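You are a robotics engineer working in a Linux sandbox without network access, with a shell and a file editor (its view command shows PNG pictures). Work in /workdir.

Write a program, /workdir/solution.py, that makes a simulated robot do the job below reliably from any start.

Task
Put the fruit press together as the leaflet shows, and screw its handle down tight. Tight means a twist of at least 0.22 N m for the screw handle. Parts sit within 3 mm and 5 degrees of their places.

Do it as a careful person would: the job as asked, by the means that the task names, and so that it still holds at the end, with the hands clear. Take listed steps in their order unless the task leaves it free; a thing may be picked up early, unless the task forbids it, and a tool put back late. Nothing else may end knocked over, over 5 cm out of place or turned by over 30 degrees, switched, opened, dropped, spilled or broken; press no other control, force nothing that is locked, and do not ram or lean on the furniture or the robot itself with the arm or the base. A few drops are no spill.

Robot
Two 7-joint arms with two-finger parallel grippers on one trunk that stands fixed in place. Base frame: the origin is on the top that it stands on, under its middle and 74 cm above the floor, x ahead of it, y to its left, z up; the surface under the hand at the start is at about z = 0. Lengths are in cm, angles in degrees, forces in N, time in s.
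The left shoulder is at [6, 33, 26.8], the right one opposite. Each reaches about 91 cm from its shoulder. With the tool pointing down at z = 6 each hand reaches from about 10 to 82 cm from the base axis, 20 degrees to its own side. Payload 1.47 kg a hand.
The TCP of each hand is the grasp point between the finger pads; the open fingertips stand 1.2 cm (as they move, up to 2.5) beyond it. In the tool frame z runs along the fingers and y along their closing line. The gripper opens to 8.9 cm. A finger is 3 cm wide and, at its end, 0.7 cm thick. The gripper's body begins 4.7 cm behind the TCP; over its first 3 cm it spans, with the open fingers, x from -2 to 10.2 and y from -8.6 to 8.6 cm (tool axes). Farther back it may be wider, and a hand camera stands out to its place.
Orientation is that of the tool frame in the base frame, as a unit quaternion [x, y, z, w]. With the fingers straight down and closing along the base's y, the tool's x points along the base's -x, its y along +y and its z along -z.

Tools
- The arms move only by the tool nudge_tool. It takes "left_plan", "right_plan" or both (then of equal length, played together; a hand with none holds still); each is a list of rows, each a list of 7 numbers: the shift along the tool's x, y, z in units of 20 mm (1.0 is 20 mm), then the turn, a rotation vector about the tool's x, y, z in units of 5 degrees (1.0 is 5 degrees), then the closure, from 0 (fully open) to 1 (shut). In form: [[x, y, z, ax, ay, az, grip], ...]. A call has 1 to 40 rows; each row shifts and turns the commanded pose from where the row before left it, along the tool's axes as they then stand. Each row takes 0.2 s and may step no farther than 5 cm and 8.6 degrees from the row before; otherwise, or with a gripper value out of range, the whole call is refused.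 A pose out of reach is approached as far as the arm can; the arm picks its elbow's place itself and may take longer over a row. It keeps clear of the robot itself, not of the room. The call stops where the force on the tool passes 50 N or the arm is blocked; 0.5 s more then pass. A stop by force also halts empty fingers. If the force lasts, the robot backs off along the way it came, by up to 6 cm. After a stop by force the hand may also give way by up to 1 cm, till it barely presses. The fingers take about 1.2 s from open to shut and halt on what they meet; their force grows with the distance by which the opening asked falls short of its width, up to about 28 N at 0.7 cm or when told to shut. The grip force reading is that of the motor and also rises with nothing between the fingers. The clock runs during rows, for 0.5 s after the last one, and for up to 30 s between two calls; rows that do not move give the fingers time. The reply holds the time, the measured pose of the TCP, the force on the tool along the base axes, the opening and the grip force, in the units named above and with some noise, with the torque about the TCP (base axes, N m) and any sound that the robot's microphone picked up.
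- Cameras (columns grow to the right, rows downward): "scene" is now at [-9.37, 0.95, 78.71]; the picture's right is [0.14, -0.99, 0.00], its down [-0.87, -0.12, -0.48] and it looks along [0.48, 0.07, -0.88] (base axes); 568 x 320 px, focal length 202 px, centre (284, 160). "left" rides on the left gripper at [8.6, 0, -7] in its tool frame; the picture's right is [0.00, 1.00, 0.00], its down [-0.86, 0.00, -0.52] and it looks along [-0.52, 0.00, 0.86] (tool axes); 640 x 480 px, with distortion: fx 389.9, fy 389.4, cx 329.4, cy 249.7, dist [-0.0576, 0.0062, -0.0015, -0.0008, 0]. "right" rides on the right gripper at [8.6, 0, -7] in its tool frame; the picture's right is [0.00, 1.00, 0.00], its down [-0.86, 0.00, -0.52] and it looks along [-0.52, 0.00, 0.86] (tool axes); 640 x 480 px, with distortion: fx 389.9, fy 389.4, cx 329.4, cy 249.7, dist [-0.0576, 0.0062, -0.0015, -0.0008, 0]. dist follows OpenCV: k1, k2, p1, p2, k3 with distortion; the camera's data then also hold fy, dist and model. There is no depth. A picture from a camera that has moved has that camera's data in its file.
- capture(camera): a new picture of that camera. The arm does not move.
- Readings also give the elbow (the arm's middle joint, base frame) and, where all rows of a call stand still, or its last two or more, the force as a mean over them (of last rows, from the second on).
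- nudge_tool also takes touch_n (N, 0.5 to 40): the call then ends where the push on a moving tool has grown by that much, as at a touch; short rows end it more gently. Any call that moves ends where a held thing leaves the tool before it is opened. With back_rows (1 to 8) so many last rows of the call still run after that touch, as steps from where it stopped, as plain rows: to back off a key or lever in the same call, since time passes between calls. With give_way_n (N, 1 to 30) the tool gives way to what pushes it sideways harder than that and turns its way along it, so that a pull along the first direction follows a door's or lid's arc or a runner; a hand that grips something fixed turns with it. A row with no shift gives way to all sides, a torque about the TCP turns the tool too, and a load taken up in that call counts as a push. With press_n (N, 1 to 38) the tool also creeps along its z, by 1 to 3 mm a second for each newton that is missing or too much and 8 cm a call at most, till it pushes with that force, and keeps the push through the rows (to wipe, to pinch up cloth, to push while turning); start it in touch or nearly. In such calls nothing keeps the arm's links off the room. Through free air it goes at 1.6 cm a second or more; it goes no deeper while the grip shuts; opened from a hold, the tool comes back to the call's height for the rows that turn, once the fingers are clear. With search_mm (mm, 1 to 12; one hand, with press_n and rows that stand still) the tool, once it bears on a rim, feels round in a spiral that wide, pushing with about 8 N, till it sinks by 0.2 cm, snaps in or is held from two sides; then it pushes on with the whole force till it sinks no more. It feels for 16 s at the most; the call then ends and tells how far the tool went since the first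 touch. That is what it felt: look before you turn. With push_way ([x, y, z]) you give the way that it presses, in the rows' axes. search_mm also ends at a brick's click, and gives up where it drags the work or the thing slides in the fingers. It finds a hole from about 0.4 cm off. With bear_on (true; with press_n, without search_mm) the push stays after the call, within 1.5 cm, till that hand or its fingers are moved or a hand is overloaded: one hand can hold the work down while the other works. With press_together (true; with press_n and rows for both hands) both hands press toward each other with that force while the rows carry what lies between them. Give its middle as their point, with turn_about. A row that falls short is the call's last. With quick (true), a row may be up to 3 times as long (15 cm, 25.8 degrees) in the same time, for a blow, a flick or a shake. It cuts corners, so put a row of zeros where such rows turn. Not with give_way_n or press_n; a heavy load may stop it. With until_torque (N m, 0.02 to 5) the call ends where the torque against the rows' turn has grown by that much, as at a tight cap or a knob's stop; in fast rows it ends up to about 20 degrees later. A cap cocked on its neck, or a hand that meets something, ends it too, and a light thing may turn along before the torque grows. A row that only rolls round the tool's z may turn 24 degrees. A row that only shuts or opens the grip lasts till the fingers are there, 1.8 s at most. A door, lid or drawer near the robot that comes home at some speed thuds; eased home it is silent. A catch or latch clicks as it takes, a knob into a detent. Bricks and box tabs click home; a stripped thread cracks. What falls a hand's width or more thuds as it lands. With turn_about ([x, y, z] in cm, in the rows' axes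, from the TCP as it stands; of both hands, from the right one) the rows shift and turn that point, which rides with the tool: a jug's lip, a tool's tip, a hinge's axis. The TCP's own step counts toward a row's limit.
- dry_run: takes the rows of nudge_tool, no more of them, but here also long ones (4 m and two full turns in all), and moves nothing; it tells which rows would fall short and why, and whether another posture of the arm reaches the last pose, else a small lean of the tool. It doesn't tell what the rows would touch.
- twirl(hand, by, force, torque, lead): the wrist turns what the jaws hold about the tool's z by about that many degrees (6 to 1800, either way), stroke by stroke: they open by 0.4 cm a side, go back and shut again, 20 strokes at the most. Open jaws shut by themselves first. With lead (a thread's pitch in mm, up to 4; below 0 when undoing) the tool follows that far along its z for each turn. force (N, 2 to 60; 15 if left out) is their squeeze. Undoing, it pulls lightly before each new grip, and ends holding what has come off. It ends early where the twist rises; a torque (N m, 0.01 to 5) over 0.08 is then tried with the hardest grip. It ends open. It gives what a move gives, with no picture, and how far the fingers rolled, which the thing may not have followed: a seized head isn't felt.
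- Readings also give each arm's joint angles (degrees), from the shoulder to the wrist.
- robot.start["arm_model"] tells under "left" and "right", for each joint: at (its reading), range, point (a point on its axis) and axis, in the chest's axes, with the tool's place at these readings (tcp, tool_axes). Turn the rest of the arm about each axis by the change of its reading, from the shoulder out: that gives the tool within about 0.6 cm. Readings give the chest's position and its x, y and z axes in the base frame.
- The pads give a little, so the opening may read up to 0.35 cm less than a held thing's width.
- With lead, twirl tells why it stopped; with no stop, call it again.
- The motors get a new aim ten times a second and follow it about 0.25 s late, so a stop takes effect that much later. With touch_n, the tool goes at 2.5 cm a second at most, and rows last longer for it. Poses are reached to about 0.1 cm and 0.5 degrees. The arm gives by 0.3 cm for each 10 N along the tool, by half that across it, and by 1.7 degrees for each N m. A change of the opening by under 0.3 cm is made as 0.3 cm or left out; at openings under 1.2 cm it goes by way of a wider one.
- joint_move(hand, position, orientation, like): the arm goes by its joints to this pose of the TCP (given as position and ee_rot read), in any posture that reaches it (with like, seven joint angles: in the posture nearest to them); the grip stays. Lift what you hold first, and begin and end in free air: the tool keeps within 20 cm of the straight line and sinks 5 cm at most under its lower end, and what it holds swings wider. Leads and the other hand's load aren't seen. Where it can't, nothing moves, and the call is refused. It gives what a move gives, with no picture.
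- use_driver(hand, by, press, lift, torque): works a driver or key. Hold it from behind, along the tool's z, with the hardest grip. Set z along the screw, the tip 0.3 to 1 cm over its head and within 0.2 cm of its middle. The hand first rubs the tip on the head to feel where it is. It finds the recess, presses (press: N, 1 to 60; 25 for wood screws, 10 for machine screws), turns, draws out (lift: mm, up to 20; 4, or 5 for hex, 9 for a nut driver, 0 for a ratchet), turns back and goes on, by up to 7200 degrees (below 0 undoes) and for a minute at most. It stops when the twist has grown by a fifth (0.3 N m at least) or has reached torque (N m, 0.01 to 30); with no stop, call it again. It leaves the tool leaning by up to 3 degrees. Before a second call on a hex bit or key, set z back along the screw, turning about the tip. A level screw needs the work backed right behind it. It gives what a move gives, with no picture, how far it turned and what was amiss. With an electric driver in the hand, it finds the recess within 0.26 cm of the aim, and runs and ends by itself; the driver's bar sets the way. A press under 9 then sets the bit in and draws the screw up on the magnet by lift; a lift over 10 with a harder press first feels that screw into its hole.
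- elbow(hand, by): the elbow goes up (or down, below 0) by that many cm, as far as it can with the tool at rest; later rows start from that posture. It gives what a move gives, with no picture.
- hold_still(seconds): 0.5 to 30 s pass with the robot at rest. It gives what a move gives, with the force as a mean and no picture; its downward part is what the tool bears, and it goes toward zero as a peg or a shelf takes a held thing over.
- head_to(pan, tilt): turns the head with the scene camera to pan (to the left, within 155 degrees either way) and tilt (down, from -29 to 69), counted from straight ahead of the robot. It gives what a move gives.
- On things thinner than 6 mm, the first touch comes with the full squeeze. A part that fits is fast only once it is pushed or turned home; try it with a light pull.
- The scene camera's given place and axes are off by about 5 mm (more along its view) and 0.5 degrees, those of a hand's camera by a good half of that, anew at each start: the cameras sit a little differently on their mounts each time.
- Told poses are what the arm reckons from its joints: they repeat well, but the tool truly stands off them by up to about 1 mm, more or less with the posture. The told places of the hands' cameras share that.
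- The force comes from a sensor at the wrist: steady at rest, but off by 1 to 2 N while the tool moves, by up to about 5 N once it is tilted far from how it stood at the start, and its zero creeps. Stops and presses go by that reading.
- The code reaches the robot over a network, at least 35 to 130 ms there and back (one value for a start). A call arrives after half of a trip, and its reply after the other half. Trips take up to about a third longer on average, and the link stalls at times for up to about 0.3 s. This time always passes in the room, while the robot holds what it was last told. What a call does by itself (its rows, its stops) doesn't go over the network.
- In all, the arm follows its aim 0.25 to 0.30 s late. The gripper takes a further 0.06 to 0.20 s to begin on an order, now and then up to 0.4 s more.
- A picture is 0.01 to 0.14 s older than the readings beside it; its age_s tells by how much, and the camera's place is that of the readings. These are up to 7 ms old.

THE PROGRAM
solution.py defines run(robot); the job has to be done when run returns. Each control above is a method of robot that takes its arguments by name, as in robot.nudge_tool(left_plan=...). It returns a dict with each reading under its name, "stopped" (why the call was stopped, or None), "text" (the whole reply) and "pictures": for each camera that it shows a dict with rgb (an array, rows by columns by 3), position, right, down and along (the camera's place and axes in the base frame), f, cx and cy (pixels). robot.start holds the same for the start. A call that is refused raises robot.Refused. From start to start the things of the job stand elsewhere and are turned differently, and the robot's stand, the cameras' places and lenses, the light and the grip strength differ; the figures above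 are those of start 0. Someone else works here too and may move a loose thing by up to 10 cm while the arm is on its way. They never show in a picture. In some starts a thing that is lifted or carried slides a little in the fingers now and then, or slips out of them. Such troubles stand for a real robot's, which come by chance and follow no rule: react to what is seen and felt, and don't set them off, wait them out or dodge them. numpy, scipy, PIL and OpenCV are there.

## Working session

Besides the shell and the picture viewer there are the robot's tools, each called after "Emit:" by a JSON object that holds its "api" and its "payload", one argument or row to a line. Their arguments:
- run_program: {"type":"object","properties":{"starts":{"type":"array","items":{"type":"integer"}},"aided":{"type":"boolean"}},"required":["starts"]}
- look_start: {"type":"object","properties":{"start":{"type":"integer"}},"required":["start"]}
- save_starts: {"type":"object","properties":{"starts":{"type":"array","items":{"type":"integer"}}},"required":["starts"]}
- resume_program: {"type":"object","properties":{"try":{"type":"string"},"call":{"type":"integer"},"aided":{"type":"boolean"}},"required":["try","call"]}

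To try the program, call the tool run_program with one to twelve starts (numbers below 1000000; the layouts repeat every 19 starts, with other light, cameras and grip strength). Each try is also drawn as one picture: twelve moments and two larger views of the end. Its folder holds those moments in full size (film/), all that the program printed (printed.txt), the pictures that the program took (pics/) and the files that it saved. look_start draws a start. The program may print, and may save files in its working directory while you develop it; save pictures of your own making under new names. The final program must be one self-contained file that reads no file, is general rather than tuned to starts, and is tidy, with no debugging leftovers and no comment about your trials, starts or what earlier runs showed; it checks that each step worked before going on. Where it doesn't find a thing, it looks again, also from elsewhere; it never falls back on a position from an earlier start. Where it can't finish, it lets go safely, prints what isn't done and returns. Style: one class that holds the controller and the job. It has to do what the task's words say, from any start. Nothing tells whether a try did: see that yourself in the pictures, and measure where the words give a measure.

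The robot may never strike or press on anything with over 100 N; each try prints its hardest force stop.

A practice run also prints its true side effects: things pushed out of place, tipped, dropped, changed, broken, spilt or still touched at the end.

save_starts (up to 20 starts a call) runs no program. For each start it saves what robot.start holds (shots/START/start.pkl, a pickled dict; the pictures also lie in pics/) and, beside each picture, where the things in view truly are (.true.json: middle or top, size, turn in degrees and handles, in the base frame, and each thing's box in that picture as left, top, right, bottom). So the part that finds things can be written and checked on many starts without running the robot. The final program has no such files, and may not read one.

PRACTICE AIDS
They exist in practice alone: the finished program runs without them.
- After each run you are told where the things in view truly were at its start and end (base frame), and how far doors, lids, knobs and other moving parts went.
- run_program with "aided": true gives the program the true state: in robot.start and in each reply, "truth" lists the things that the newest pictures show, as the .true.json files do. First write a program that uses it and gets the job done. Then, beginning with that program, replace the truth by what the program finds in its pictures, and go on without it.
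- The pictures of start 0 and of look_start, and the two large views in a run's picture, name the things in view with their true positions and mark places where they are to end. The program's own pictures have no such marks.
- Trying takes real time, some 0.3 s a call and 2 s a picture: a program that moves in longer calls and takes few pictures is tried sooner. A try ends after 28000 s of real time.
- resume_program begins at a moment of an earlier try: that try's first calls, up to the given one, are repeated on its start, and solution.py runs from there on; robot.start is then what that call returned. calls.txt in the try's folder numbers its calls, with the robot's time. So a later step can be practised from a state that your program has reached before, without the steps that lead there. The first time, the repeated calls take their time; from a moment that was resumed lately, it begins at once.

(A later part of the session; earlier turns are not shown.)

Emit:
{"api": "run_program", "payload": {
  "starts": [59,60,62,64,66],
  "aided": true
}}

```text
start 59: the program ran to its end; ended at 498 s after 329 calls; force stops 9, the hardest at 72 N; side effects: none; picture: runs/021_start59/film.png
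truly, at the start (base frame, cm): fruit press base middle [31.4, 2.0, 8.2], turned -90.0 degrees; basket stave middle [41.2, 39.3, 5.8], turned -88.0 degrees; basket stave middle [41.5, 32.7, 5.8], turned -88.0 degrees; basket stave middle [41.8, 26.1, 5.8], turned -88.0 degrees; basket stave middle [42.0, 19.5, 5.8], turned -88.0 degrees; basket stave middle [46.2, 39.5, 5.8], turned -88.0 degrees; basket stave middle [46.5, 32.9, 5.8], turned -88.0 degrees; basket stave middle [46.8, 26.3, 5.8], turned -88.0 degrees; basket stave middle [47.0, 19.7, 5.8], turned -88.0 degrees; basket hoop middle [40.1, -18.3, 1.7], turned 169.0 degrees; sieve disc middle [28.2, 20.2, 2.0], turned -68.0 degrees; pressing plate middle [29.6, 38.1, 2.8], turned 83.0 degrees; spacer block middle [43.5, -30.8, 2.1], turned 2.0 degrees; spacer block middle [34.8, -33.0, 2.1], turned -90.0 degrees; thrust washer middle [26.1, -32.5, 1.9], turned -90.0 degrees; screw handle middle [26.1, -19.0, 2.0], turned -90.0 degrees
truly, at the end (base frame, cm): fruit press base middle [31.4, 2.0, 8.2], turned -90.0 degrees; basket stave middle [37.9, 2.0, 7.6], turned -90.0 degrees; basket stave middle [32.4, 7.6, 7.6], turned 180.0 degrees; basket stave middle [28.3, 6.0, 7.6], turned -135.0 degrees; basket stave middle [32.3, -3.6, 7.6], turned 180.0 degrees; basket stave middle [17.2, 8.8, 0.5], turned -60.0 degrees; basket stave middle [36.3, -2.0, 7.6], turned -135.0 degrees; basket stave middle [26.7, 2.0, 7.6], turned -90.0 degrees; basket stave middle [28.4, -1.9, 7.6], turned 135.0 degrees; basket hoop middle [40.1, -18.3, 1.7], turned 169.0 degrees; sieve disc middle [32.3, 2.0, 3.8], turned -59.0 degrees; pressing plate middle [29.6, 38.1, 2.8], turned 83.0 degrees; spacer block middle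 [43.5, -30.8, 2.1], turned 2.0 degrees; spacer block middle [34.8, -33.0, 2.1], turned -90.0 degrees; thrust washer middle [26.1, -32.5, 1.9], turned -90.0 degrees; screw handle middle [26.1, -19.0, 2.0], turned -90.0 degrees
Trying again, since the sieve disc was let go.
Trying again, since the stave was let go.
Trying again, since the left arm was held up on its way.
Trying again, since the left arm was held up on its way.
Trying again, since the left arm was held up on its way.
Trying again, since the left arm was held up on its way.
Trying again, since the left arm was held up on its way.
Trying again, since the left arm was held up on its way.
Trying again, since the left arm was held up on its way.
Trying again, since the left arm was held up on its way.
Trying again, since the left arm was held up on its way.
Stopped, since the stave couldn't be fitted. Not done: fit 1 x stave, fit 1 x hoop, fit 1 x pressing plate, fit 2 x spacer block, fit 1 x washer, fit 1 x handle, screw the handle tight.

start 60: the program ran to its end; ended at 1258 s after 707 calls; force stops 0; side effects: none; picture: runs/021_start60/film.png
truly, at the start (base frame, cm): fruit press base middle [32.4, -4.2, 8.2], turned -88.0 degrees; basket stave middle [41.4, 35.6, 5.8], turned -89.0 degrees; basket stave middle [41.6, 29.0, 5.8], turned -89.0 degrees; basket stave middle [41.7, 22.4, 5.8], turned -89.0 degrees; basket stave middle [41.8, 15.8, 5.8], turned -89.0 degrees; basket stave middle [46.4, 35.7, 5.8], turned -89.0 degrees; basket stave middle [46.5, 29.1, 5.8], turned -89.0 degrees; basket stave middle [46.7, 22.5, 5.8], turned -89.0 degrees; basket stave middle [46.8, 15.9, 5.8], turned -89.0 degrees; basket hoop middle [41.3, -27.3, 1.7], turned -87.0 degrees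; sieve disc middle [30.8, 18.7, 2.0], turned -89.0 degrees; pressing plate middle [27.7, 37.3, 2.8], turned 145.0 degrees; spacer block middle [43.1, -38.0, 2.1], turned -90.0 degrees; spacer block middle [34.8, -38.0, 2.1], turned -90.0 degrees; thrust washer middle [26.1, -37.5, 1.9], turned -90.0 degrees; screw handle middle [26.1, -24.0, 2.0], turned -90.0 degrees
truly, at the end (base frame, cm): fruit press base middle [32.4, -4.2, 8.2], turned -88.0 degrees; basket stave middle [29.5, -8.3, 7.6], turned 137.0 degrees; basket stave middle [27.7, -4.4, 7.6], turned -88.0 degrees; basket stave middle [29.2, -0.3, 7.6], turned -133.0 degrees; basket stave middle [37.2, -0.1, 7.6], turned 137.0 degrees; basket stave middle [38.9, -4.0, 7.6], turned -88.0 degrees; basket stave middle [33.6, -9.8, 7.6], turned -178.0 degrees; basket stave middle [37.5, -8.0, 7.6], turned -133.0 degrees; basket stave middle [33.2, 1.4, 7.6], turned -178.0 degrees; basket hoop middle [33.3, -4.2, 12.1], turned -43.0 degrees; pressing plate middle [33.4, -4.1, 7.0], turned 110.0 degrees; spacer block middle [33.2, -4.2, 12.9], turned 79.0 degrees; spacer block middle [33.3, -4.3, 10.3], turned -88.0 degrees; screw handle middle [33.4, -4.2, 16.0], turned -58.0 degrees; hoop board middle [34.6, -29.5, 0.8], turned -90.0 degrees
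Trying again, since the fingers missed the sieve disc.
Trying again, since the stave was let go.
Trying again, since the hoop was let go.
Trying again, since the pressing plate was let go.
Trying again, since the spacer block was let go.
Trying again, since the washer was let go.
Trying again, since the handle was let go.
The press is put together and its handle is tight.

start 62: the program ran to its end; ended at 654 s after 430 calls; force stops 1, the hardest at 60 N; side effects: none; picture: runs/021_start62/film.png
truly, at the start (base frame, cm): fruit press base middle [21.4, 22.0, 8.2], turned -90.0 degrees; basket stave middle [29.9, 60.1, 5.8], turned -86.0 degrees; basket stave middle [30.3, 53.5, 5.8], turned -86.0 degrees; basket stave middle [30.8, 46.9, 5.8], turned -86.0 degrees; basket stave middle [31.2, 40.3, 5.8], turned -86.0 degrees; basket stave middle [34.9, 60.4, 5.8], turned -86.0 degrees; basket stave middle [35.3, 53.8, 5.8], turned -86.0 degrees; basket stave middle [35.8, 47.2, 5.8], turned -86.0 degrees; basket stave middle [36.2, 40.6, 5.8], turned -86.0 degrees; basket hoop middle [28.5, 4.0, 1.7], turned -13.0 degrees; spacer block middle [33.1, -13.0, 2.1], turned -90.0 degrees; spacer block middle [23.3, -13.2, 2.1], turned 134.0 degrees; thrust washer middle [16.1, -12.5, 1.9], turned -90.0 degrees; screw handle middle [16.1, 1.0, 2.0], turned -90.0 degrees; stave rack middle [25.6, 49.9, 1.3], turned -86.0 degrees; fruit press leaflet middle [50.7, -9.3, 13.3], turned -92.0 degrees
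truly, at the end (base frame, cm): fruit press base middle [21.4, 22.0, 8.2], turned -90.0 degrees; basket stave middle [16.7, 22.0, 7.6], turned -90.0 degrees; basket stave middle [18.4, 18.0, 7.6], turned -45.0 degrees; basket stave middle [22.3, 27.6, 7.6], turned 0.0 degrees; basket stave middle [26.3, 25.9, 7.6], turned -45.0 degrees; basket stave middle [27.9, 22.0, 7.6], turned 90.0 degrees; basket hoop middle [22.4, 22.0, 12.1], turned 45.0 degrees; sieve disc middle [22.2, 22.0, 3.8], turned 82.0 degrees; pressing plate middle [11.6, 49.6, 2.7], turned -63.0 degrees; spacer block middle [33.1, -13.0, 2.1], turned -90.0 degrees; spacer block middle [23.3, -13.2, 2.1], turned 134.0 degrees; thrust washer middle [16.1, -12.5, 1.9], turned -90.0 degrees; screw handle middle [16.1, 1.0, 2.0], turned -90.0 degrees; stave rack middle [25.6, 49.9, 1.3], turned -86.0 degrees
Trying again, since the sieve disc was let go.
Trying again, since the stave was let go.
Trying again, since the hoop was let go.
Trying again, since the pressing plate was let go.
Stopped, since the left arm was held up on its way. Not done: fit 1 x pressing plate, fit 2 x spacer block, fit 1 x washer, fit 1 x handle, screw the handle tight.

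start 64: the program ran to its end; ended at 1272 s after 556 calls; force stops 0; side effects: none; picture: runs/021_start64/film.png
truly, at the start (base frame, cm): fruit press base middle [32.7, 10.1, 8.2], turned -91.0 degrees; basket stave middle [42.5, 51.4, 5.8], turned -94.0 degrees; basket stave middle [42.0, 44.8, 5.8], turned -94.0 degrees; basket stave middle [41.4, 38.2, 5.8], turned -94.0 degrees; basket stave middle [40.9, 31.7, 5.8], turned -94.0 degrees; basket stave middle [47.4, 51.0, 5.8], turned -94.0 degrees; basket stave middle [46.9, 44.4, 5.8], turned -94.0 degrees; basket stave middle [46.4, 37.9, 5.8], turned -94.0 degrees; basket stave middle [45.9, 31.3, 5.8], turned -94.0 degrees; basket hoop middle [39.4, -9.0, 1.7], turned -90.0 degrees; sieve disc middle [35.8, 45.1, 2.0], turned 175.0 degrees; pressing plate middle [23.8, 52.7, 2.7], turned -174.0 degrees; spacer block middle [41.8, -22.0, 2.1], turned 16.0 degrees; spacer block middle [34.8, -23.0, 2.1], turned -90.0 degrees; thrust washer middle [26.1, -22.5, 1.9], turned -90.0 degrees; screw handle middle [26.1, -9.0, 2.0], turned -90.0 degrees
truly, at the end (base frame, cm): fruit press base middle [32.7, 10.1, 8.2], turned -91.0 degrees; basket stave middle [37.4, 6.0, 7.6], turned -136.0 degrees; basket stave middle [29.5, 6.2, 7.6], turned -46.0 degrees; basket stave middle [29.8, 14.1, 7.6], turned -137.0 degrees; basket stave middle [39.2, 9.9, 7.6], turned -91.0 degrees; basket stave middle [37.6, 13.9, 7.6], turned -46.0 degrees; basket stave middle [33.5, 4.4, 7.6], turned 179.0 degrees; basket stave middle [33.7, 15.7, 7.6], turned 178.0 degrees; basket stave middle [28.0, 10.2, 7.6], turned -92.0 degrees; basket hoop middle [28.4, -6.2, 1.7], turned 85.0 degrees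; sieve disc middle [33.6, 10.0, 3.8], turned -165.0 degrees; pressing plate middle [23.7, 52.7, 2.7], turned -174.0 degrees; spacer block middle [42.1, -22.0, 2.1], turned 16.0 degrees; spacer block middle [35.1, -23.0, 2.1], turned -90.0 degrees; thrust washer middle [26.4, -22.5, 1.9], turned -90.0 degrees; screw handle middle [19.2, -16.5, 1.7], turned -87.0 degrees
Trying again, since the sieve disc was let go.
Trying again, since the stave was let go.
Trying again, since the hoop was let go.
Trying again, since the fingers can't get at the hoop.
Trying again, since the fingers can't get at the hoop.
Trying again, since the fingers can't get at the hoop.
Trying again, since the fingers can't get at the hoop.
Trying again, since the fingers can't get at the hoop.
Trying again, since the fingers can't get at the hoop.
Trying again, since the hoop doesn't show clearly.
Trying again, since the fingers can't get at the hoop.
Trying again, since the fingers can't get at the hoop.
Stopped, since the hoop couldn't be fitted. Not done: fit 1 x hoop, fit 1 x pressing plate, fit 2 x spacer block, fit 1 x washer, fit 1 x handle, screw the handle tight.

start 66: the program ran to its end; ended at 982 s after 677 calls; force stops 9, the hardest at 72 N; side effects: none; picture: runs/021_start66/film.png
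truly, at the start (base frame, cm): fruit press base middle [31.5, -4.7, 8.2], turned -91.0 degrees; basket stave middle [41.6, 33.7, 5.8], turned -91.0 degrees; basket stave middle [41.4, 27.1, 5.8], turned -91.0 degrees; basket stave middle [41.2, 20.5, 5.8], turned -91.0 degrees; basket stave middle [41.1, 13.9, 5.8], turned -91.0 degrees; basket stave middle [46.6, 33.6, 5.8], turned -91.0 degrees; basket stave middle [46.4, 27.0, 5.8], turned -91.0 degrees; basket stave middle [46.2, 20.4, 5.8], turned -91.0 degrees; basket stave middle [46.1, 13.8, 5.8], turned -91.0 degrees; basket hoop middle [41.5, -24.1, 1.7], turned 100.0 degrees; sieve disc middle [34.1, 12.7, 2.0], turned -179.0 degrees; pressing plate middle [25.0, 30.4, 2.8], turned -8.0 degrees; spacer block middle [43.1, -38.0, 2.1], turned -90.0 degrees; spacer block middle [34.8, -38.0, 2.1], turned -90.0 degrees; thrust washer middle [28.5, -39.4, 1.7], turned -73.0 degrees; screw handle middle [26.1, -24.0, 2.0], turned -90.0 degrees
truly, at the end (base frame, cm): fruit press base middle [31.5, -4.7, 8.2], turned -91.0 degrees; basket stave middle [32.3, -10.3, 7.6], turned 179.0 degrees; basket stave middle [37.9, -4.8, 7.6], turned -91.0 degrees; basket stave middle [26.7, -4.6, 7.6], turned -91.0 degrees; basket stave middle [28.4, -8.6, 7.6], turned 134.0 degrees; basket stave middle [32.5, 0.9, 7.6], turned 179.0 degrees; basket stave middle [28.5, -0.7, 7.6], turned -136.0 degrees; basket stave middle [36.3, -8.7, 7.6], turned -136.0 degrees; basket stave middle [36.4, -0.8, 7.6], turned 134.0 degrees; basket hoop middle [32.2, -4.7, 12.1], turned 89.0 degrees; pressing plate middle [32.4, -4.7, 7.0], turned -37.0 degrees; spacer block middle [32.6, -1.0, 13.6], turned -26.0 degrees; spacer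 block middle [32.3, -4.8, 10.3], turned -33.0 degrees; thrust washer middle [28.5, -39.4, 1.7], turned -73.0 degrees; screw handle middle [26.1, -24.0, 2.0], turned -90.0 degrees; hoop board middle [34.6, -29.5, 0.8], turned -90.0 degrees
Trying again, since the stave doesn't lie as it did.
Trying again, since the stave was let go.
Trying again, since the pressing plate was let go.
Trying again, since the spacer block was let go.
Trying again, since the spacer block was let go.
Trying again, since the right arm was held up on its way.
Trying again, since the right arm was held up on its way.
Trying again, since the right arm was held up on its way.
Trying again, since the right arm was held up on its way.
Trying again, since the right arm was held up on its way.
Trying again, since the right arm was held up on its way.
Trying again, since the right arm was held up on its way.
Trying again, since the right arm was held up on its way.
Trying again, since the right arm was held up on its way.
Stopped, since the spacer block couldn't be fitted. Not done: fit 1 x spacer block, fit 1 x washer, fit 1 x handle, screw the handle tight.
```

```bash
cd /workdir; ls; wc -l src/*.py; cat build.sh; cat dev/drop.py; cat dev/rc.sh dev/ctx.sh dev/lg.sh
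```

```text
build.sh
dev
pics
runs
shots
solution.py
src
src_016
src_018
start0
   17 src/a_head.py
  300 src/b_geom.py
  350 src/c_vis.py
  748 src/d_job.py
 1415 total
#!/bin/bash
# ./build.sh dev  -> solution.py with logging;  ./build.sh -> final
cd /workdir; cat src/a_head.py src/b_geom.py src/c_vis.py src/d_job.py > solution.py
[ "$1" = dev ] && cat dev/logger.py >> solution.py
[ -n "$2" ] && cat $2 >> solution.py
python3 -c "import solution" && rm -f log.txt && wc -l solution.py

# ---- dev: let the held part go at a random row of the carry
import random
_rnd=random.Random(); _plan={}; _line_up=FruitPressJob.line_up; _prep=FruitPressJob.prepare
def prepare(self):
    _rnd.seed(int(self.robot.start['left_position'][0]*1000+self.robot.start['pictures']['scene']['rgb'].sum())); _plan.update(PLAN(_rnd)); _prep(self)
def line_up(self,seat,height):
    k=len(self.fitted)
    if _plan.get(k):
        _plan[k]-=1; goal=raised(height)@self.arm.base@seat@inverse(self.held.pose)
        rows=self.rows(self.route(goal),4.0); n=_rnd.randrange(2,min(len(rows),36))
        plan=self.plan(rows[:n+3]); key=next(iter(plan))
        for r in plan[key][n:]: r[6]=float(np.clip(1-(self.held.grasp.width+1.2)/WIDE_OPEN,0,1))
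        self.reading=self.robot.nudge_tool(**plan); self.take_up_aim(); self.set_jaws(0); name=self.held.shape.name; self.held=None
        log('DROP',name,n,len(rows),self.tool()[:3,3]); raise RuntimeError(f'the {name} was let go')
    return _line_up(self,seat,height)
FruitPressJob.line_up=line_up; FruitPressJob.prepare=prepare
def PLAN(r): return {k:1 for k in r.sample(range(9,15),5)+[r.randrange(1,9)]+[0]*(r.random()<0.35)}
#!/bin/bash
# recovery summary: dev/rc.sh run..
for r in "$@"; do echo "== $r"; grep -E "DROP|FALLEN|SETDOWN|DRAG|GRASP.*( M |none)|PRINT|CRASH|stopped:.*(50|block)|END" runs/$r/log.txt | grep -v "was let go" | sed -E 's/([0-9]\.[0-9])[0-9]+/\1/g; s/ +/ /g; s/\[ /[/g; s/ \]/]/g; s/^\[([0-9]+) [0-9]+\]/\1/; s/ h-?[0-9.]+//; s/ near \[[^]]*\]//; s/ dry [0-9]+//; s/PRINT Trying again, since the/!/' | sed -E "s/ truth.*//; s/ stave//; s/SETDOWN peek/SET/; s/ wound [0-9]+//" | cut -c1-110 | grep -v -E "FALLEN \\[[^;]*t[0-2];\$"; done
#!/bin/bash
# dev/ctx.sh run pattern before after [width]
grep -B$3 -A$4 -E "$2" runs/$1/log.txt | sed -E 's/ +/ /g; s/\[ /[/g; s/ J \[[^]]*\] E \[[^]]*\]//; s/\(left hand\)|\(right hand\)//; s/; the commanded.*//' | cut -c1-${5:-170}
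#!/bin/bash
# summary of a log: dev/lg.sh run [from] [to]
grep -v -E "\]     [lrd] |\]    dry|SEARCH|calibrate" runs/$1/log.txt | awk -v a=${2:-0} -v b=${3:-99999} '{n=substr($1,2)+0} n>=a&&n<=b' | grep -v -E "LOAD|SEATED.*True" | sed -E 's/ +/ /g; s/\[ /[/g' | cut -c1-150
```

```bash
cd /workdir; cat src/a_head.py src/b_geom.py
```

```text
"""Puts the fruit press together as its leaflet shows and screws the handle tight.

Lengths are in cm, angles in degrees. A pose is a 4 x 4 matrix in the base frame; a part's own
frame has its origin in the middle of its underside and z up. Parts are found by fitting the
edges of their shapes to the pictures of the hand cameras.
"""
import functools
import itertools
import time
from collections import Counter
from types import SimpleNamespace

import cv2
import numpy as np
from scipy.optimize import least_squares
from scipy.spatial.transform import Rotation


# ---------------------------------------------------------------- poses

def frame(place=(0, 0, 0), turn=(0, 0, 0)):
    """The pose with this place and this rotation vector."""
    pose = np.eye(4)
    pose[:3, :3] = cv2.Rodrigues(np.radians(np.asarray(turn, float)))[0]
    pose[:3, 3] = place
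    return pose


def yawed(angle):
    return frame(turn=(0, 0, angle))


def pitched(angle):
    return frame(turn=(0, angle, 0))


def raised(height):
    return frame((0, 0, height))


def inverse(pose):
    return np.linalg.inv(pose)


def carried(pose, points):
    return np.asarray(points, float) @ pose[:3, :3].T + pose[:3, 3]


def turn_of(pose):
    return Rotation.from_matrix(pose[:3, :3]).as_rotvec(degrees=True)


def change_to(start, end):
    """The shift and the turn from one pose to another, in the axes of the first."""
    change = inverse(start) @ end
    return np.r_[change[:3, 3], turn_of(change)]


def wrapped(angle, period=360):
    return (angle + period / 2) % period - period / 2


def heading(pose):
    """How far the pose's y axis is turned from the base's, seen from above."""
    return np.degrees(np.arctan2(-pose[0, 1], pose[1, 1]))


def levelled(pose):
    """The pose, stood upright on the table."""
    return frame((*pose[:2, 3], 0)) @ yawed(heading(pose))


def tilt(pose):
    return np.degrees(np.arccos(np.clip(pose[2, 2], -1, 1)))


def slant(tool):
    """How far the fingers are from pointing straight down."""
    return 180 - tilt(tool)


def apart(a, b):
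    return np.linalg.norm(a[:3, 3] - b[:3, 3])


def grid(*axes):
    return np.array(list(itertools.product(*axes)), float)


def span(half, step):
    count = round(half / step)
    return np.arange(-count, count + 1) * step


# ---------------------------------------------------------------- shapes
# An edge point is a row of place and tangent; a solid is convex, a row for each of its planes.

def circle(radius, z):
    angle = np.linspace(0, 2 * np.pi, int(20 + 7 * radius), endpoint=False)
    cos, sin = np.cos(angle), np.sin(angle)
    return np.c_[radius * cos, radius * sin, np.full_like(cos, z), -sin, cos, 0 * cos]


def line(start, end, count):
    way = np.subtract(end, start)
    return np.c_[np.linspace(start, end, count), np.tile(way / np.linalg.norm(way), (count, 1))]


def moved(pose, edges):
    return np.c_[carried(pose, edges[:, :3]), edges[:, 3:] @ pose[:3, :3].T]


def eightfold(edges):
    return np.vstack([moved(yawed(45 * k), edges) for k in range(8)])


def octagon(apothem, z, half):
    return eightfold(line((apothem, -half, z), (apothem, half, z), 6))


def cylinder(radius, low, high):
    normals = circle(1, 0)[:, :3]
    return np.vstack([np.c_[normals, np.full(len(normals), -radius)],
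                      [0, 0, -1, low], [0, 0, 1, -high]])


def box(low, high):
    return np.vstack([np.c_[-np.eye(3), low], np.c_[np.eye(3), np.negative(high)]])


def wall(inner, outer, low, high):
    """An eight-sided wall, as eight solids."""
    side = np.vstack([box((inner, -9, low), (outer, 9, high)),
                      [-0.383, 0.924, 0, 0], [-0.383, -0.924, 0, 0]])
    return [side @ yawed(45 * k) for k in range(8)]


def new_shape(name, colour, skin, edges, solids, rods=(), period=0, **more):
    """skin: points that show the colour; rods: (radius, end, end) of round pieces, whose outline
    depends on the view; period: the turn about z after which it looks the same, 0 if round.
    A part also has a height, the width and depth of its proper grasp, pinches (other sites that
    the pads can hold, with their widths), and may be reversible, the same upside down."""
    return SimpleNamespace(name=name, colour=colour, skin=np.asarray(skin)[:, :3],
                           edges=np.vstack(edges), solids=solids, rods=rods, period=period, **more)


def placed(shape, pose):
    """The same shape, told in a frame in which it has this pose."""
    return new_shape(shape.name, shape.colour, carried(pose, shape.skin), [moved(pose, shape.edges)],
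                     [solid @ inverse(pose) for solid in shape.solids],
                     [(radius, *carried(pose, ends)) for radius, *ends in shape.rods], shape.period)


def round_shape(name, colour, tiers, bore, **more):
    """A stack of cylinders (radius, low, high), of which the top one is gripped; bore is the
    radius and the height of the upper edge of its hole."""
    radius, _, height = tiers[-1]
    wide, _, shoulder = tiers[0]
    skin = circle((wide + (radius if len(tiers) > 1 else bore[0])) / 2, shoulder)[::3]
    edges = [circle(*bore)] + [circle(r, high) for r, _, high in tiers]
    edges += [circle(r, low) for r, low, high in tiers if high - low > 0.5]
    pinches = [(yawed(angle) @ raised(max(height - 0.8, height / 2)), 2 * radius) for angle in range(0, 180, 15)]
    pinches += [(yawed(angle) @ frame((wide - 0.8, 0, shoulder / 2), (90, 0, 0)), shoulder)
                for angle in range(0, 360, 30)]
    return new_shape(name, colour, skin, edges, [cylinder(*tier) for tier in tiers],
                     [(r, (0, 0, low), (0, 0, high)) for r, low, high in tiers if high - low > 1],
                     height=height, width=2 * radius, pinches=pinches, reversible=len(tiers) == 1, **more)


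def base_shape():
    pocket_ends = np.vstack([line((5.35, y, 4.69), (5.85, y, 4.69), 3) for y in (-1.806, 1.806)])
    edges = [octagon(6.615, 4.8, 2.2), octagon(4.525, 4.79, 1.5), octagon(5.083, 4.6, 1.4),
             octagon(6.106, 4.59, 1.4), eightfold(pocket_ends), circle(8.249, 3.99)]
    solids = [cylinder(8.8, 0, FLOOR), cylinder(0.55, FLOOR, SPINDLE_TOP),
              *wall(4.55, 6.6, FLOOR, 4.5)]
    return new_shape("base", "red", circle(7.6, 3.9)[::4], edges, solids, period=45)


def stave_shape():
    edges = [line((x, y, 1), (x, y, 9.5), 10) for x in (-1.77, 1.77) for y in (-0.49, 0.49)]
    for z in (0.03, 9.97):
        edges += [line((-1.5, y, z), (1.5, y, z), 8) for y in (-0.49, 0.49)]
        edges += [line((x, -0.3, z), (x, 0.3, z), 6) for x in (-1.77, 1.77)]
    skin = grid((-1.2, 0, 1.2), [0], (6, 8, 10))
    pinches = [(frame(site), 1.0) for site in grid((-1.1, 1.1), [0], (6, 7.5, 9))]
    pinches += [(frame((0, 0, z), (0, 0, 90)), 3.6) for z in (6, 7.5, 9)]
    return new_shape("stave", "wood", skin, edges, [box((-1.78, -0.5, 0.02), (1.78, 0.5, 9.98))],
                     period=180, height=10, width=1.0, depth=2.0, pinches=pinches, reversible=True)


def hoop_shape():
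    edges = [octagon(6.6, 1.7, 2.4), octagon(5.14, 1.7, 1.8), octagon(6.6, 0, 2.4)]
    solids = wall(5.14, 6.6, 1.3, 1.7) + wall(6.2, 6.6, 0, 1.3)
    return new_shape("hoop", "black", circle(6.0, 1.7)[::4], edges, solids, period=45,
                     height=1.7, width=1.45, depth=1.1, pinches=[], reversible=False)


def handle_shape():
    shape = round_shape("handle", "red", [(1.7, 0, 2.4)], (0.62, 2.4), depth=1.8)
    shape.period = 180
    for side in (-1, 1):
        shape.rods += [(0.5, (2.0 * side, 0, 1.2), (3.2 * side, 0, 1.2)),
                       (0.5, (3.5 * side, 0, 1.2), (4.7 * side, 0, 1.2))]
        shape.skin = np.vstack([shape.skin, grid(side * np.arange(2.5, 6, 0.8), [0], [1.3])])
    shape.solids.append(cylinder(0.5, -6, 6) @ inverse(raised(1.2) @ pitched(90)))
    return shape


DOWN = pitched(180)
MAT = 0.8
FLOOR = 2.6
SPINDLE_TOP = 16.3
ALOFT = 19.5
SEEN = 0.62
HOVER = 3.5
TIGHT = 0.35
WIDE_OPEN = 8.92
NEVER = 1000
MOST_SLANT = 58
POCKETS = [yawed(45 * k) @ frame((0, 5.6, FLOOR)) for k in range(8)]
BASE = base_shape()
STAVE = stave_shape()
HOOP = hoop_shape()
HANDLE = handle_shape()
DISC = round_shape("sieve disc", "steel", [(4.3, 0, 0.3), (1.2, 0.3, 2.4)], (0.65, 2.4), depth=1.4)
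PLATE = round_shape("pressing plate", "wood", [(4.8, 0, 1.2), (1.8, 1.2, 4.0)], (0.65, 4.0), depth=1.4)
SPACER = round_shape("spacer block", "wood", [(2.4, 0, 2.6)], (0.66, 2.4), depth=1.5)
WASHER = round_shape("washer", "brass", [(1.9, 0, 0.6)], (0.69, 0.47), depth=0.5)
RAILS = [box((-3.3, y - 0.3, 0), (3.3, y + 0.3, 1.8)) for y in (-0.9, 0.9)]   # beside a stave in the rack
TRAY = cylinder(8.85, 0, 3.9)
LEAFLET = np.vstack([box((16, -55, 0), (40, 2, 27)), [-0.94, 0, 0.34, 16]])    # its room, from the press
WRIST = np.vstack([circle(5, -19)[::4, :3], circle(9, -22)[::4, :3], circle(9, -28)[::4, :3]])
COUNTS = {"sieve disc": 1, "stave": 8, "hoop": 1, "pressing plate": 1, "spacer block": 2,
          "washer": 1, "handle": 1}


def fingertip(opening):
    """How far the fingertips stand beyond the TCP: they swing on links."""
    return np.sqrt(5.5 ** 2 - (opening / 2 - 0.894) ** 2) - 3.0


def finger_section(opening, side, back):
    """Points round a finger in the tool frame, this far behind its tip."""
    half = np.interp(back, (2, 8), (1.5, 1.9))
    thickness = np.interp(back, (0, 2, 4, 8), (0.7, 1.3, 1.9, 4.2))
    return grid((-half, 0, half), side * (opening / 2 + np.array([0, thickness / 2, thickness])),
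                [fingertip(opening) - back])


@functools.cache
def gripper_points(opening):
    """Points on the fingers, the body, the camera and the wrist, in the tool frame."""
    fingers = [finger_section(opening, side, back) for side in (-1, 1) for back in np.arange(0.2, 9)]
    return np.vstack(fingers + [grid(span(2, 1), span(5, 1), (-4.7, -6, -7.5)),
                                grid(np.arange(3.2, 10.3), span(3, 1), (-4.7, -8)),
                                grid(span(4.5, 1.5), span(4.5, 1.5), (-10, -14))])


def end_over_end(shape):
    return frame((0, 0, shape.height), (180, 0, 0))


def new_grasp(shape, tool, width, penalty, proper):
    """A grasp, and its twin if the part is reversible. tool: the tool's pose in the part's frame;
    hold: the pose in the tool frame by which the part counts as upright."""
    return [SimpleNamespace(tool=flip @ tool, hold=inverse(tool), width=width, penalty=penalty, proper=proper)
            for flip in (np.eye(4), end_over_end(shape))[:1 + shape.reversible]]


def proper_grasps(shape):
    """The grasps from above by which a part can be fitted; the first is a straight one."""
    if shape is HOOP:
        sites = [yawed(45 * k) @ frame((0, 5.87, 0)) @ yawed(flip) for k in range(8) for flip in (0, 180)]
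    else:
        sites = [yawed(angle) for angle in range(0, 360, shape.period or 15)]
    for site, lean in itertools.product(sites, (0, -8, 8, -16, 16, -24, 24)):
        tips = shape.height - shape.depth + 0.8 * abs(np.sin(np.radians(lean)))
        tool = site @ raised(tips) @ pitched(lean) @ raised(fingertip(shape.width)) @ DOWN
        yield from new_grasp(shape, tool, shape.width, abs(lean) / 2, True)


def makeshift_grasps(shape):
    """Grasps that only serve to stand a fallen part up; they may use a mere corner of the pads."""
    for (site, width), lean, flip, aside, depth in itertools.product(
            shape.pinches, range(0, 360, 15), (0, 180), (-1.2, 0, 1.2), (0.28, 0.9)):
        tool = site @ pitched(lean) @ yawed(flip) @ frame((aside, 0, fingertip(width) - depth)) @ DOWN
        if slant(tool) < 95:
            penalty = 16 + slant(tool) / 10 + 1.5 * abs(aside) - 4 * depth + shape.height - site[2, 3]
            yield from new_grasp(shape, tool, width, penalty, False)


def stance(shape, hold, width):
    """The tool's pose that sets a held part down on the origin, as upright as the hand can, and a
    cost for the tilt that is left. A stave either stands upright or is laid flat."""
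    rests = [(0, angle) for angle in range(0, 46, 5)]
    if shape is STAVE:
        rests = [(0, 0)] + [(side, angle) for _, angle in rests for side in (90, -90)]
    for side, angle in rests:
        tool = frame(turn=(side, 0, 0)) @ inverse(hold)
        axis = np.cross((0, 0, 1), tool[:3, 2])
        tool = frame(turn=axis / (np.linalg.norm(axis) + 1e-9) * angle) @ tool
        points = carried(tool @ hold, shape.edges[:, :3])
        tool = frame(-np.r_[points.mean(0)[:2], points[:, 2].min()]) @ tool
        if slant(tool) < MOST_SLANT and carried(tool, gripper_points(width))[:, 2].min() > 0.1:
            return tool, abs(side) / 5 + angle / 3
    return tool, NEVER


def makeshift_cost(shape, grasp):
    if clearance(carried(inverse(grasp.hold), gripper_points(grasp.width + 1.2)), shape.solids) < 0.3:
        return NEVER
    return stance(shape, grasp.hold, grasp.width)[1]


def clearance(points, solids):
    return min(((points @ planes[:, :3].T + planes[:, 3]).max(1).min() for planes in solids), default=NEVER)
```

```bash
cd /workdir; cat src/c_vis.py
```

```text
# ---------------------------------------------------------------- pictures

def camera_pose(picture):
    pose = frame(picture["position"])
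    axes = np.array([picture["right"], picture["down"], picture["along"]]).T
    pose[:3, :3] = Rotation.from_matrix(axes).as_matrix()
    return pose


def distance_to(marked):
    return cv2.distanceTransform(np.uint8(~marked), cv2.DIST_L2, 3)


def colour_distances(rgb):
    """How far each pixel is from each of a few colours, taken widely enough for any light."""
    hue, saturation, value = cv2.split(cv2.cvtColor(rgb / 255, cv2.COLOR_RGB2HSV))
    return {"red": distance_to((abs(wrapped(hue + 12)) < 28) & (saturation > 0.15)),
            "wood": distance_to((hue > 12) & (hue < 65) & (saturation > 0.1) & (value > 0.08)),
            "brass": distance_to((hue > 33) & (hue < 70) & (saturation > 0.3)),
            "steel": distance_to((saturation < 0.36) & (value > 0.2)),
            "black": distance_to((saturation < 0.4) & (value < 0.42))}


def edge_distances(rgb, boldness=1):
    """For eight directions, how far each pixel is from an edge that runs that way. Slopes that a
    wide blur keeps are shading, not edges."""
    def slopes(blur):
        image = cv2.GaussianBlur(np.sqrt(rgb + 20), (0, 0), blur)
        return np.array([cv2.Sobel(image, cv2.CV_32F, *order, scale=300) for order in ((1, 0), (0, 1))])

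    fine, wide = slopes(1.3), slopes(4)
    fine *= np.clip(1 - 0.9 * (fine * wide).sum(0) / ((fine * fine).sum(0) + 1), 0, 1)
    strength = np.hypot(*fine)
    gx, gy = np.take_along_axis(fine, strength.argmax(2)[None, ..., None], 3)[..., 0]
    least = boldness * max(50, 3.0 * np.percentile(strength.max(2), 35))
    edge = cv2.Canny(np.int16(gx), np.int16(gy), least, 1.5 * least, L2gradient=True) > 0
    way = np.degrees(np.arctan2(gx, -gy))
    return np.array([distance_to(edge & (abs(wrapped(way - 22.5 * k, 180)) <= 22.5)) for k in range(8)])


def new_view(picture, correction=np.eye(4)):
    """A picture, made ready for fitting; correction is where its camera truly sits."""
    rgb = picture["rgb"].astype(np.float32)
    free = np.zeros(rgb.shape[:2], np.uint8)
    free[4:-4, 4:-4] = 1
    return SimpleNamespace(
        pose=camera_pose(picture) @ correction, centre=np.array([picture["cx"], picture["cy"]]),
        focal=np.array([picture["f"], picture.get("fy", picture["f"])]),
        lens=picture.get("dist", [0] * 5), free=free, image=cv2.GaussianBlur(rgb, (0, 0), 0.7),
        colours=colour_distances(cv2.blur(rgb, (3, 3))), distances=edge_distances(rgb))


def emboldened(view):
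    """The view with its bold edges alone, without the grain of the table."""
    return SimpleNamespace(**{**vars(view), "distances": edge_distances(view.image, 1.7)})


def project(view, points, correction=np.eye(4)):
    local = carried(inverse(view.pose @ correction), points)
    depth = np.maximum(local[..., 2], 0.1)
    x, y = local[..., 0] / depth, local[..., 1] / depth
    k1, k2, p1, p2, k3 = view.lens
    r = np.minimum(x * x + y * y, 2)
    gain = 1 + r * (k1 + r * (k2 + r * k3))
    return np.stack([x * gain + 2 * p1 * x * y + p2 * (r + 2 * x * x),
                     y * gain + 2 * p2 * x * y + p1 * (r + 2 * y * y)], -1) * view.focal + view.centre


def pixels(view, points):
    """The rows and columns where points show; those outside fall on the picture's border."""
    spot = np.clip(np.rint(project(view, points)), 0, np.array(view.free.shape[::-1]) - 1)
    return spot[..., 1].astype(int), spot[..., 0].astype(int)


def mask(view, points):
    """Leaves what these points enclose in the picture out of all fitting."""
    hull = cv2.convexHull(np.int32(np.rint(project(view, points))))
    cv2.fillConvexPoly(view.free, hull, 0)
    cv2.polylines(view.free, [hull], True, 0, 2)


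def mask_fingers(view, tool, opening):
    for side, backs in itertools.product((-1, 1), ((0, 2), (2, 4), (4, 8))):
        mask(view, carried(tool, np.vstack([finger_section(opening, side, back) for back in backs])))


def middle_of(part):
    return carried(part.pose, (0, 0, part.shape.height / 2))


def solids_of(parts):
    return [solid @ inverse(part.pose) for part in parts for solid in part.shape.solids]


def hidden(eye, points, solids):
    """Which points lie behind or within one of the solids."""
    behind = np.zeros(len(points), bool)
    for planes in solids:
        slope = (points - eye) @ planes[:, :3].T + 1e-9
        cross = -(planes[:, :3] @ eye + planes[:, 3] + 0.04) / slope
        enter = np.where(slope < 0, cross, 0).max(1)
        behind |= enter < np.where(slope > 0, cross, 1).min(1).clip(max=1)
    return behind


def outline(view, shape, pose, screens=()):
    """The edges of a shape that face the camera and that no screening solid hides."""
    eye = carried(inverse(pose), view.pose[:3, 3])
    edges = [shape.edges]
    for radius, start, end in shape.rods:
        axis = line(start, end, 7)[1:-1]
        across = np.cross(axis[0, 3:], eye - start)
        distance = max(np.linalg.norm(across), 1.01 * radius)
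        sine = radius / distance
        toward = np.cross(across, axis[0, 3:]) * sine
        for side in (-1, 1):
            edges.append(axis + np.r_[(toward + side * across * np.sqrt(1 - sine ** 2)) * sine, 0, 0, 0])
    edges = np.vstack(edges)
    return edges[~hidden(eye, edges[:, :3], shape.solids + [solid @ pose for solid in screens])]


def picture_edges(view, edges):
    """Where edges show in the picture, their directions there, and how long they look."""
    spots = project(view, edges[:, :3])
    ways = project(view, edges[:, :3] + 0.01 * edges[:, 3:]) - spots
    lengths = np.linalg.norm(ways, axis=1) + 1e-9
    return spots, ways / lengths[:, None], lengths


def evidence(view, shape, pose, shifts, slack, screens, most):
    """For each shift of the pose: the shares of the shape's edges that the picture bears out and
    that are in sight at all, and the same for its colour."""
    skin = carried(pose, shape.skin)
    rows, columns = pixels(view, skin[~hidden(view.pose[:3, 3], skin, screens)] + shifts[:, None])
    free = view.free[rows, columns]
    colour = view.colours[shape.colour]
    coloured = ((colour[rows, columns] == 0) * free).sum(1)
    edges = moved(pose, outline(view, shape, pose, screens))
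    if len(edges) < 12:
        return np.zeros((4, len(shifts)))
    edges = edges[np.linspace(0, len(edges) - 1, min(most, len(edges))).astype(int)]
    _, ways, lengths = picture_edges(view, edges)
    bins = np.rint(np.arctan2(ways[:, 1], ways[:, 0]) * 8 / np.pi).astype(int) % 8
    rows, columns = pixels(view, edges[:, :3] + shifts[:, None])
    reach = 1.2 + slack * view.focal[0] / apart(view.pose, pose)
    weights = view.free[rows, columns] * lengths / lengths.sum()
    distances = view.distances[bins, rows, columns]
    if shape.name == "stave":
        distances = np.maximum(distances, colour[rows, columns] - 2.5)
    near = np.clip(1.6 - distances / reach, 0, 1)
    return (near * weights).sum(1), weights.sum(1), coloured, free.sum(1)


def likeness(views, shape, pose, shifts=np.zeros((1, 3)), slack=0.0, screens=(), most=400):
    """From 0 to 1, how well the pictures show the shape at the pose, for each shift of it."""
    edges, in_sight, coloured, skin = np.sum(
        [evidence(view, shape, pose, shifts, slack, screens, most) for view in views], 0)
    return edges / in_sight.clip(0.6 * len(views) ** 0.75) * np.minimum(1, 0.2 + 1.2 * coloured / skin.clip(1))


def nearest_edges(view, edges, reach):
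    """The picture's edges within reach of the given ones: which have one, its spot, its normal."""
    spots, ways, _ = picture_edges(view, edges)
    normals = np.c_[-ways[:, 1], ways[:, 0]]
    offsets = span(reach + 1, 0.5)
    across = spots[:, None] + normals[:, None] * offsets[:, None]
    profile = sum(cv2.remap(view.image, np.float32(across + along * ways[:, None]), None,
                            cv2.INTER_LINEAR) for along in (-1.5, 0, 1.5)) / 3
    step = np.linalg.norm(profile[:, 2:] - profile[:, :-2], axis=2)
    before, here, after = step[:, :-2], step[:, 1:-1], step[:, 2:]
    offsets = offsets[2:-2]
    peaks = here * (here >= after) * (here > before) * np.exp(-0.85 * (offsets / reach) ** 2)
    best = np.arange(len(edges)), peaks.argmax(1)
    fine = 0.25 * (before - after)[best] / np.minimum((before - 2 * here + after)[best], -1e-6)
    found = (peaks[best] > 3) & (view.free[pixels(view, edges[:, :3])] > 0)
    return found, (spots + normals * (offsets[best[1]] + fine)[:, None])[found], normals[found]


def fit_edges(views, shape, prior, spread, start, screens=()):
    """The pose near start that lays the shape's edges on those of the pictures; spread tells how
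    far it is likely to be from the prior, along and about the prior's axes."""
    state = change_to(prior, start)
    stiffness = np.asarray(spread, float) ** -2

    def pose(x):
        return prior @ frame(x[:3], x[3:])

    def misfit(x):
        return np.concatenate([((project(view, carried(pose(x), points)) - spots) * normals).sum(1)
                               for view, points, spots, normals in matches])

    for reach in (4, 3, 2, 1.5):
        matches = []
        for view in views:
            edges = outline(view, shape, pose(state), screens)
            if len(edges) >= 12:
                found, spots, normals = nearest_edges(view, moved(pose(state), edges), reach)
                matches.append((view, edges[found, :3], spots, normals))
        for _ in range(3 if matches else 0):
            error, *stepped = (misfit(state + step) for step in 1e-3 * np.eye(7, 6, -1))
            slopes = (np.array(stepped) - error) / 1e-3
            weighted = slopes / (1 + (error * 3 / reach) ** 2)
            state -= np.linalg.solve(weighted @ slopes.T + np.diag(stiffness),
                                     weighted @ error + stiffness * state)
    return pose(state)


def fit_camera(views, poses):
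    """From the base as it seems to stand in several views: its pose, where the camera truly sits,
    and the misfit in pixels that is left."""
    points = BASE.edges[::5, :3]
    seen = [project(view, carried(pose, points)) for view, pose in zip(views, poses)]
    first = levelled(poses[0])
    spread = np.array([3, 3, 0.01, 10, 0.3, 0.3, 0.6, 0.3, 0.3, 0.3])

    def unpack(x):
        return first @ frame(x[:3], (0, 0, x[3])), frame(x[4:7], x[7:])

    def misfit(x):
        pose, correction = unpack(x)
        return np.r_[np.ravel([project(view, carried(pose, points), correction) - spots
                               for view, spots in zip(views, seen)]), x / spread]

    answer = least_squares(misfit, np.zeros(10))
    return *unpack(answer.x), np.sqrt(np.mean(answer.fun ** 2))


def home_in(views, shape, guess, shifts, turns, spread, screens=(), doubt=0.0):
    """The best pose near a guess, and its likeness. Shifts and turns are in the guess's axes;
    doubt is what a pose loses for lying a whole spread from the guess."""
    shifts = shifts @ guess[:3, :3].T
    tries = []
    for turn in turns:
        pose = guess @ turn
        scores = likeness(views, shape, pose, shifts, 0.1, screens, 80)
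        tries.append((scores.max(), frame(shifts[scores.argmax()]) @ pose))
    starts = [pose for _, pose in sorted(tries, key=lambda entry: -entry[0])[:3]]
    fits = [fit_edges(views, shape, guess, spread, start, screens) for start in starts + [guess]]
    return max(((likeness(views, shape, pose, screens=screens)[0], pose) for pose in fits),
               key=lambda fit: fit[0] - doubt * np.linalg.norm(change_to(guess, fit[1]) / spread))


def refine(view, shape, guess, screens=()):
    """A resting part's pose near a guess, and its likeness; it may lie askew on an edge."""
    turns = [yawed(angle) for angle in ((-4, 0, 4) if shape.period else [0])]
    depth = 0.1 if shape is STAVE else 0.8
    spread = [1, 1, depth / 2, 0.3, 0.3, 6]
    level = home_in([view], shape, guess, grid(span(0.8, 0.2), span(0.8, 0.2), span(depth, 0.4)),
                    turns, spread, screens)
    if shape.name in ("base", "stave") or level[0] < 0.3:
        return level
    turns = [frame(turn=carried(yawed(way), (angle, 0, 0)))
             for angle in (0, 7, 15) for way in range(0, 360 if angle else 1, 45)]
    spread[3:5] = 12, 12
    askew = home_in([view], shape, level[1], grid(span(0.6, 0.2), span(0.6, 0.2), span(0.4, 0.4)),
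                    turns, spread, screens)
    return askew if askew[0] > level[0] + 0.05 else level


def spot_all(view, shape, around, radius, most, screens=()):
    """Up to so many poses at which the picture shows the shape, within a radius of a place."""
    shifts = grid(span(3, 0.6), span(3, 0.6), [0])
    rests = [raised(0 if shape.name == "base" else MAT) @ yawed(angle) for angle in span(shape.period / 2, 7.5)]
    tries = []
    for tile in grid(span(radius, 6), span(radius, 6), [0]) + [*around[:2], 0]:
        if view.free[pixels(view, tile + shifts + rests[0][:3, 3] + shape.skin.mean(0))].any():
            for rest in rests:
                scores = likeness([view], shape, frame(tile) @ rest, shifts, 0.35, screens, 60)
                tries.append((scores.max(), frame(tile + shifts[scores.argmax()]) @ rest))
    guesses = []
    for score, pose in sorted(tries, key=lambda entry: -entry[0]):
        if score > 0.45 and all(apart(pose, other) > 1.5 for other in guesses):
            guesses.append(pose)
    poses = [refine(view, shape, guess, screens)[1] for guess in guesses[:2 * most + 3]]
    poses = [pose for pose in poses
             if view.free[pixels(view, carried(pose, shape.edges[:, :3]))].mean() > 0.85]
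    rest_of_view = SimpleNamespace(**{**vars(view), "free": view.free.copy()})
    found = []
    while poses and len(found) < most:
        scores = [likeness([rest_of_view], shape, pose, screens=screens)[0] for pose in poses]
        if max(scores) < SEEN:
            break
        found.append(poses.pop(np.argmax(scores)))
        mask(rest_of_view, carried(found[-1], shape.edges[:, :3]))
    return found



def attitudes(shape):
    """Turns, in coarse steps, that cover all the ways in which a part may lie."""
    spins = range(0, shape.period or 1, 45 if shape is STAVE else 15)
    for slope in np.arange(0, 91 if shape.reversible else 181, 22.5):
        ways = np.linspace(0, 360, max(1, round(24 * np.sin(np.radians(slope)))), endpoint=False)
        for way, spin in itertools.product(ways, spins):
            yield yawed(way) @ pitched(slope) @ yawed(spin)


def likely_places(views, shape, places):
    """Those places that have the part's colour and an edge nearby in every view that shows them."""
    radius = 5.5 if shape is HOOP else 0
    votes = sights = 0
    for view in views:
        spots = pixels(view, places)
        scale = view.focal[0] / np.linalg.norm(places - view.pose[:3, 3], axis=1)
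        votes += (view.free[spots] * (view.colours[shape.colour][spots] < max(radius, 0.8) * scale)
                  * (view.distances.min(0)[spots] < max(radius, 2) * scale))
        sights += view.free[spots]
    return places[(votes >= 2) & (votes == sights)]


def settle(views, shape, guess, screens):
    """The best pose near a coarse guess, shifted and turned any way, and its likeness."""
    for size, axis in itertools.product((1, 0.5), np.eye(3)):
        shifts = grid(*[span(size, size / 2)] * 3)
        poses = [guess @ frame(turn=axis * angle * size) for angle in (0, -10, 10)]
        scores = np.array([likeness(views, shape, pose, shifts, 0.33 * size, most=50) for pose in poses])
        turn, shift = np.unravel_index(scores.argmax(), scores.shape)
        guess = frame(shifts[shift]) @ poses[turn]
    for _ in range(2):
        guess = fit_edges(views, shape, guess, [1, 1, 1, 10, 10, 10], guess, screens)
    return likeness(views, shape, guess, screens=screens)[0], guess


def spot_fallen(views, shape, places, screens):
    """The poses, best first, at which several views agree on a part that may lie any way up with
    its middle at one of these places."""
    middle = raised(shape.height / 2)
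    centred = placed(shape, inverse(middle))
    bold = [emboldened(view) for view in views]
    places = likely_places(bold, shape, places)
    tiles = [places[(places // 10 == tile).all(1)] for tile in np.unique(places // 10, axis=0)]
    tries = []
    for turn, tile in itertools.product(attitudes(shape), tiles):
        tile = tile[tile[:, 2] + carried(turn, centred.edges[:, :3])[:, 2].min() > -0.6]
        if len(tile):
            scores = likeness(bold, centred, frame(tile.mean(0)) @ turn, tile - tile.mean(0), 0.5, most=40)
            tries.append((scores.max() + 0.05 * (tilt(turn) < 91), frame(tile[scores.argmax()]) @ turn))
    guesses = []
    for _, pose in sorted(tries, key=lambda entry: -entry[0]):
        if len(guesses) < 20 and sum(apart(pose, other) < 3 for other in guesses) < 4:
            guesses.append(pose)
    fits = []
    for score, pose in (settle(views, centred, guess, screens) for guess in guesses):
        pose = pose @ inverse(middle)
        if shape.reversible and tilt(pose) > 90:
            pose = pose @ end_over_end(shape)
        if score > SEEN and carried(pose, shape.edges[:, :3])[:, 2].min() > -0.4:
            fits.append((score + 0.1 * (tilt(pose) < 60), pose))
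    return [pose for _, pose in sorted(fits, key=lambda entry: -entry[0])]
```

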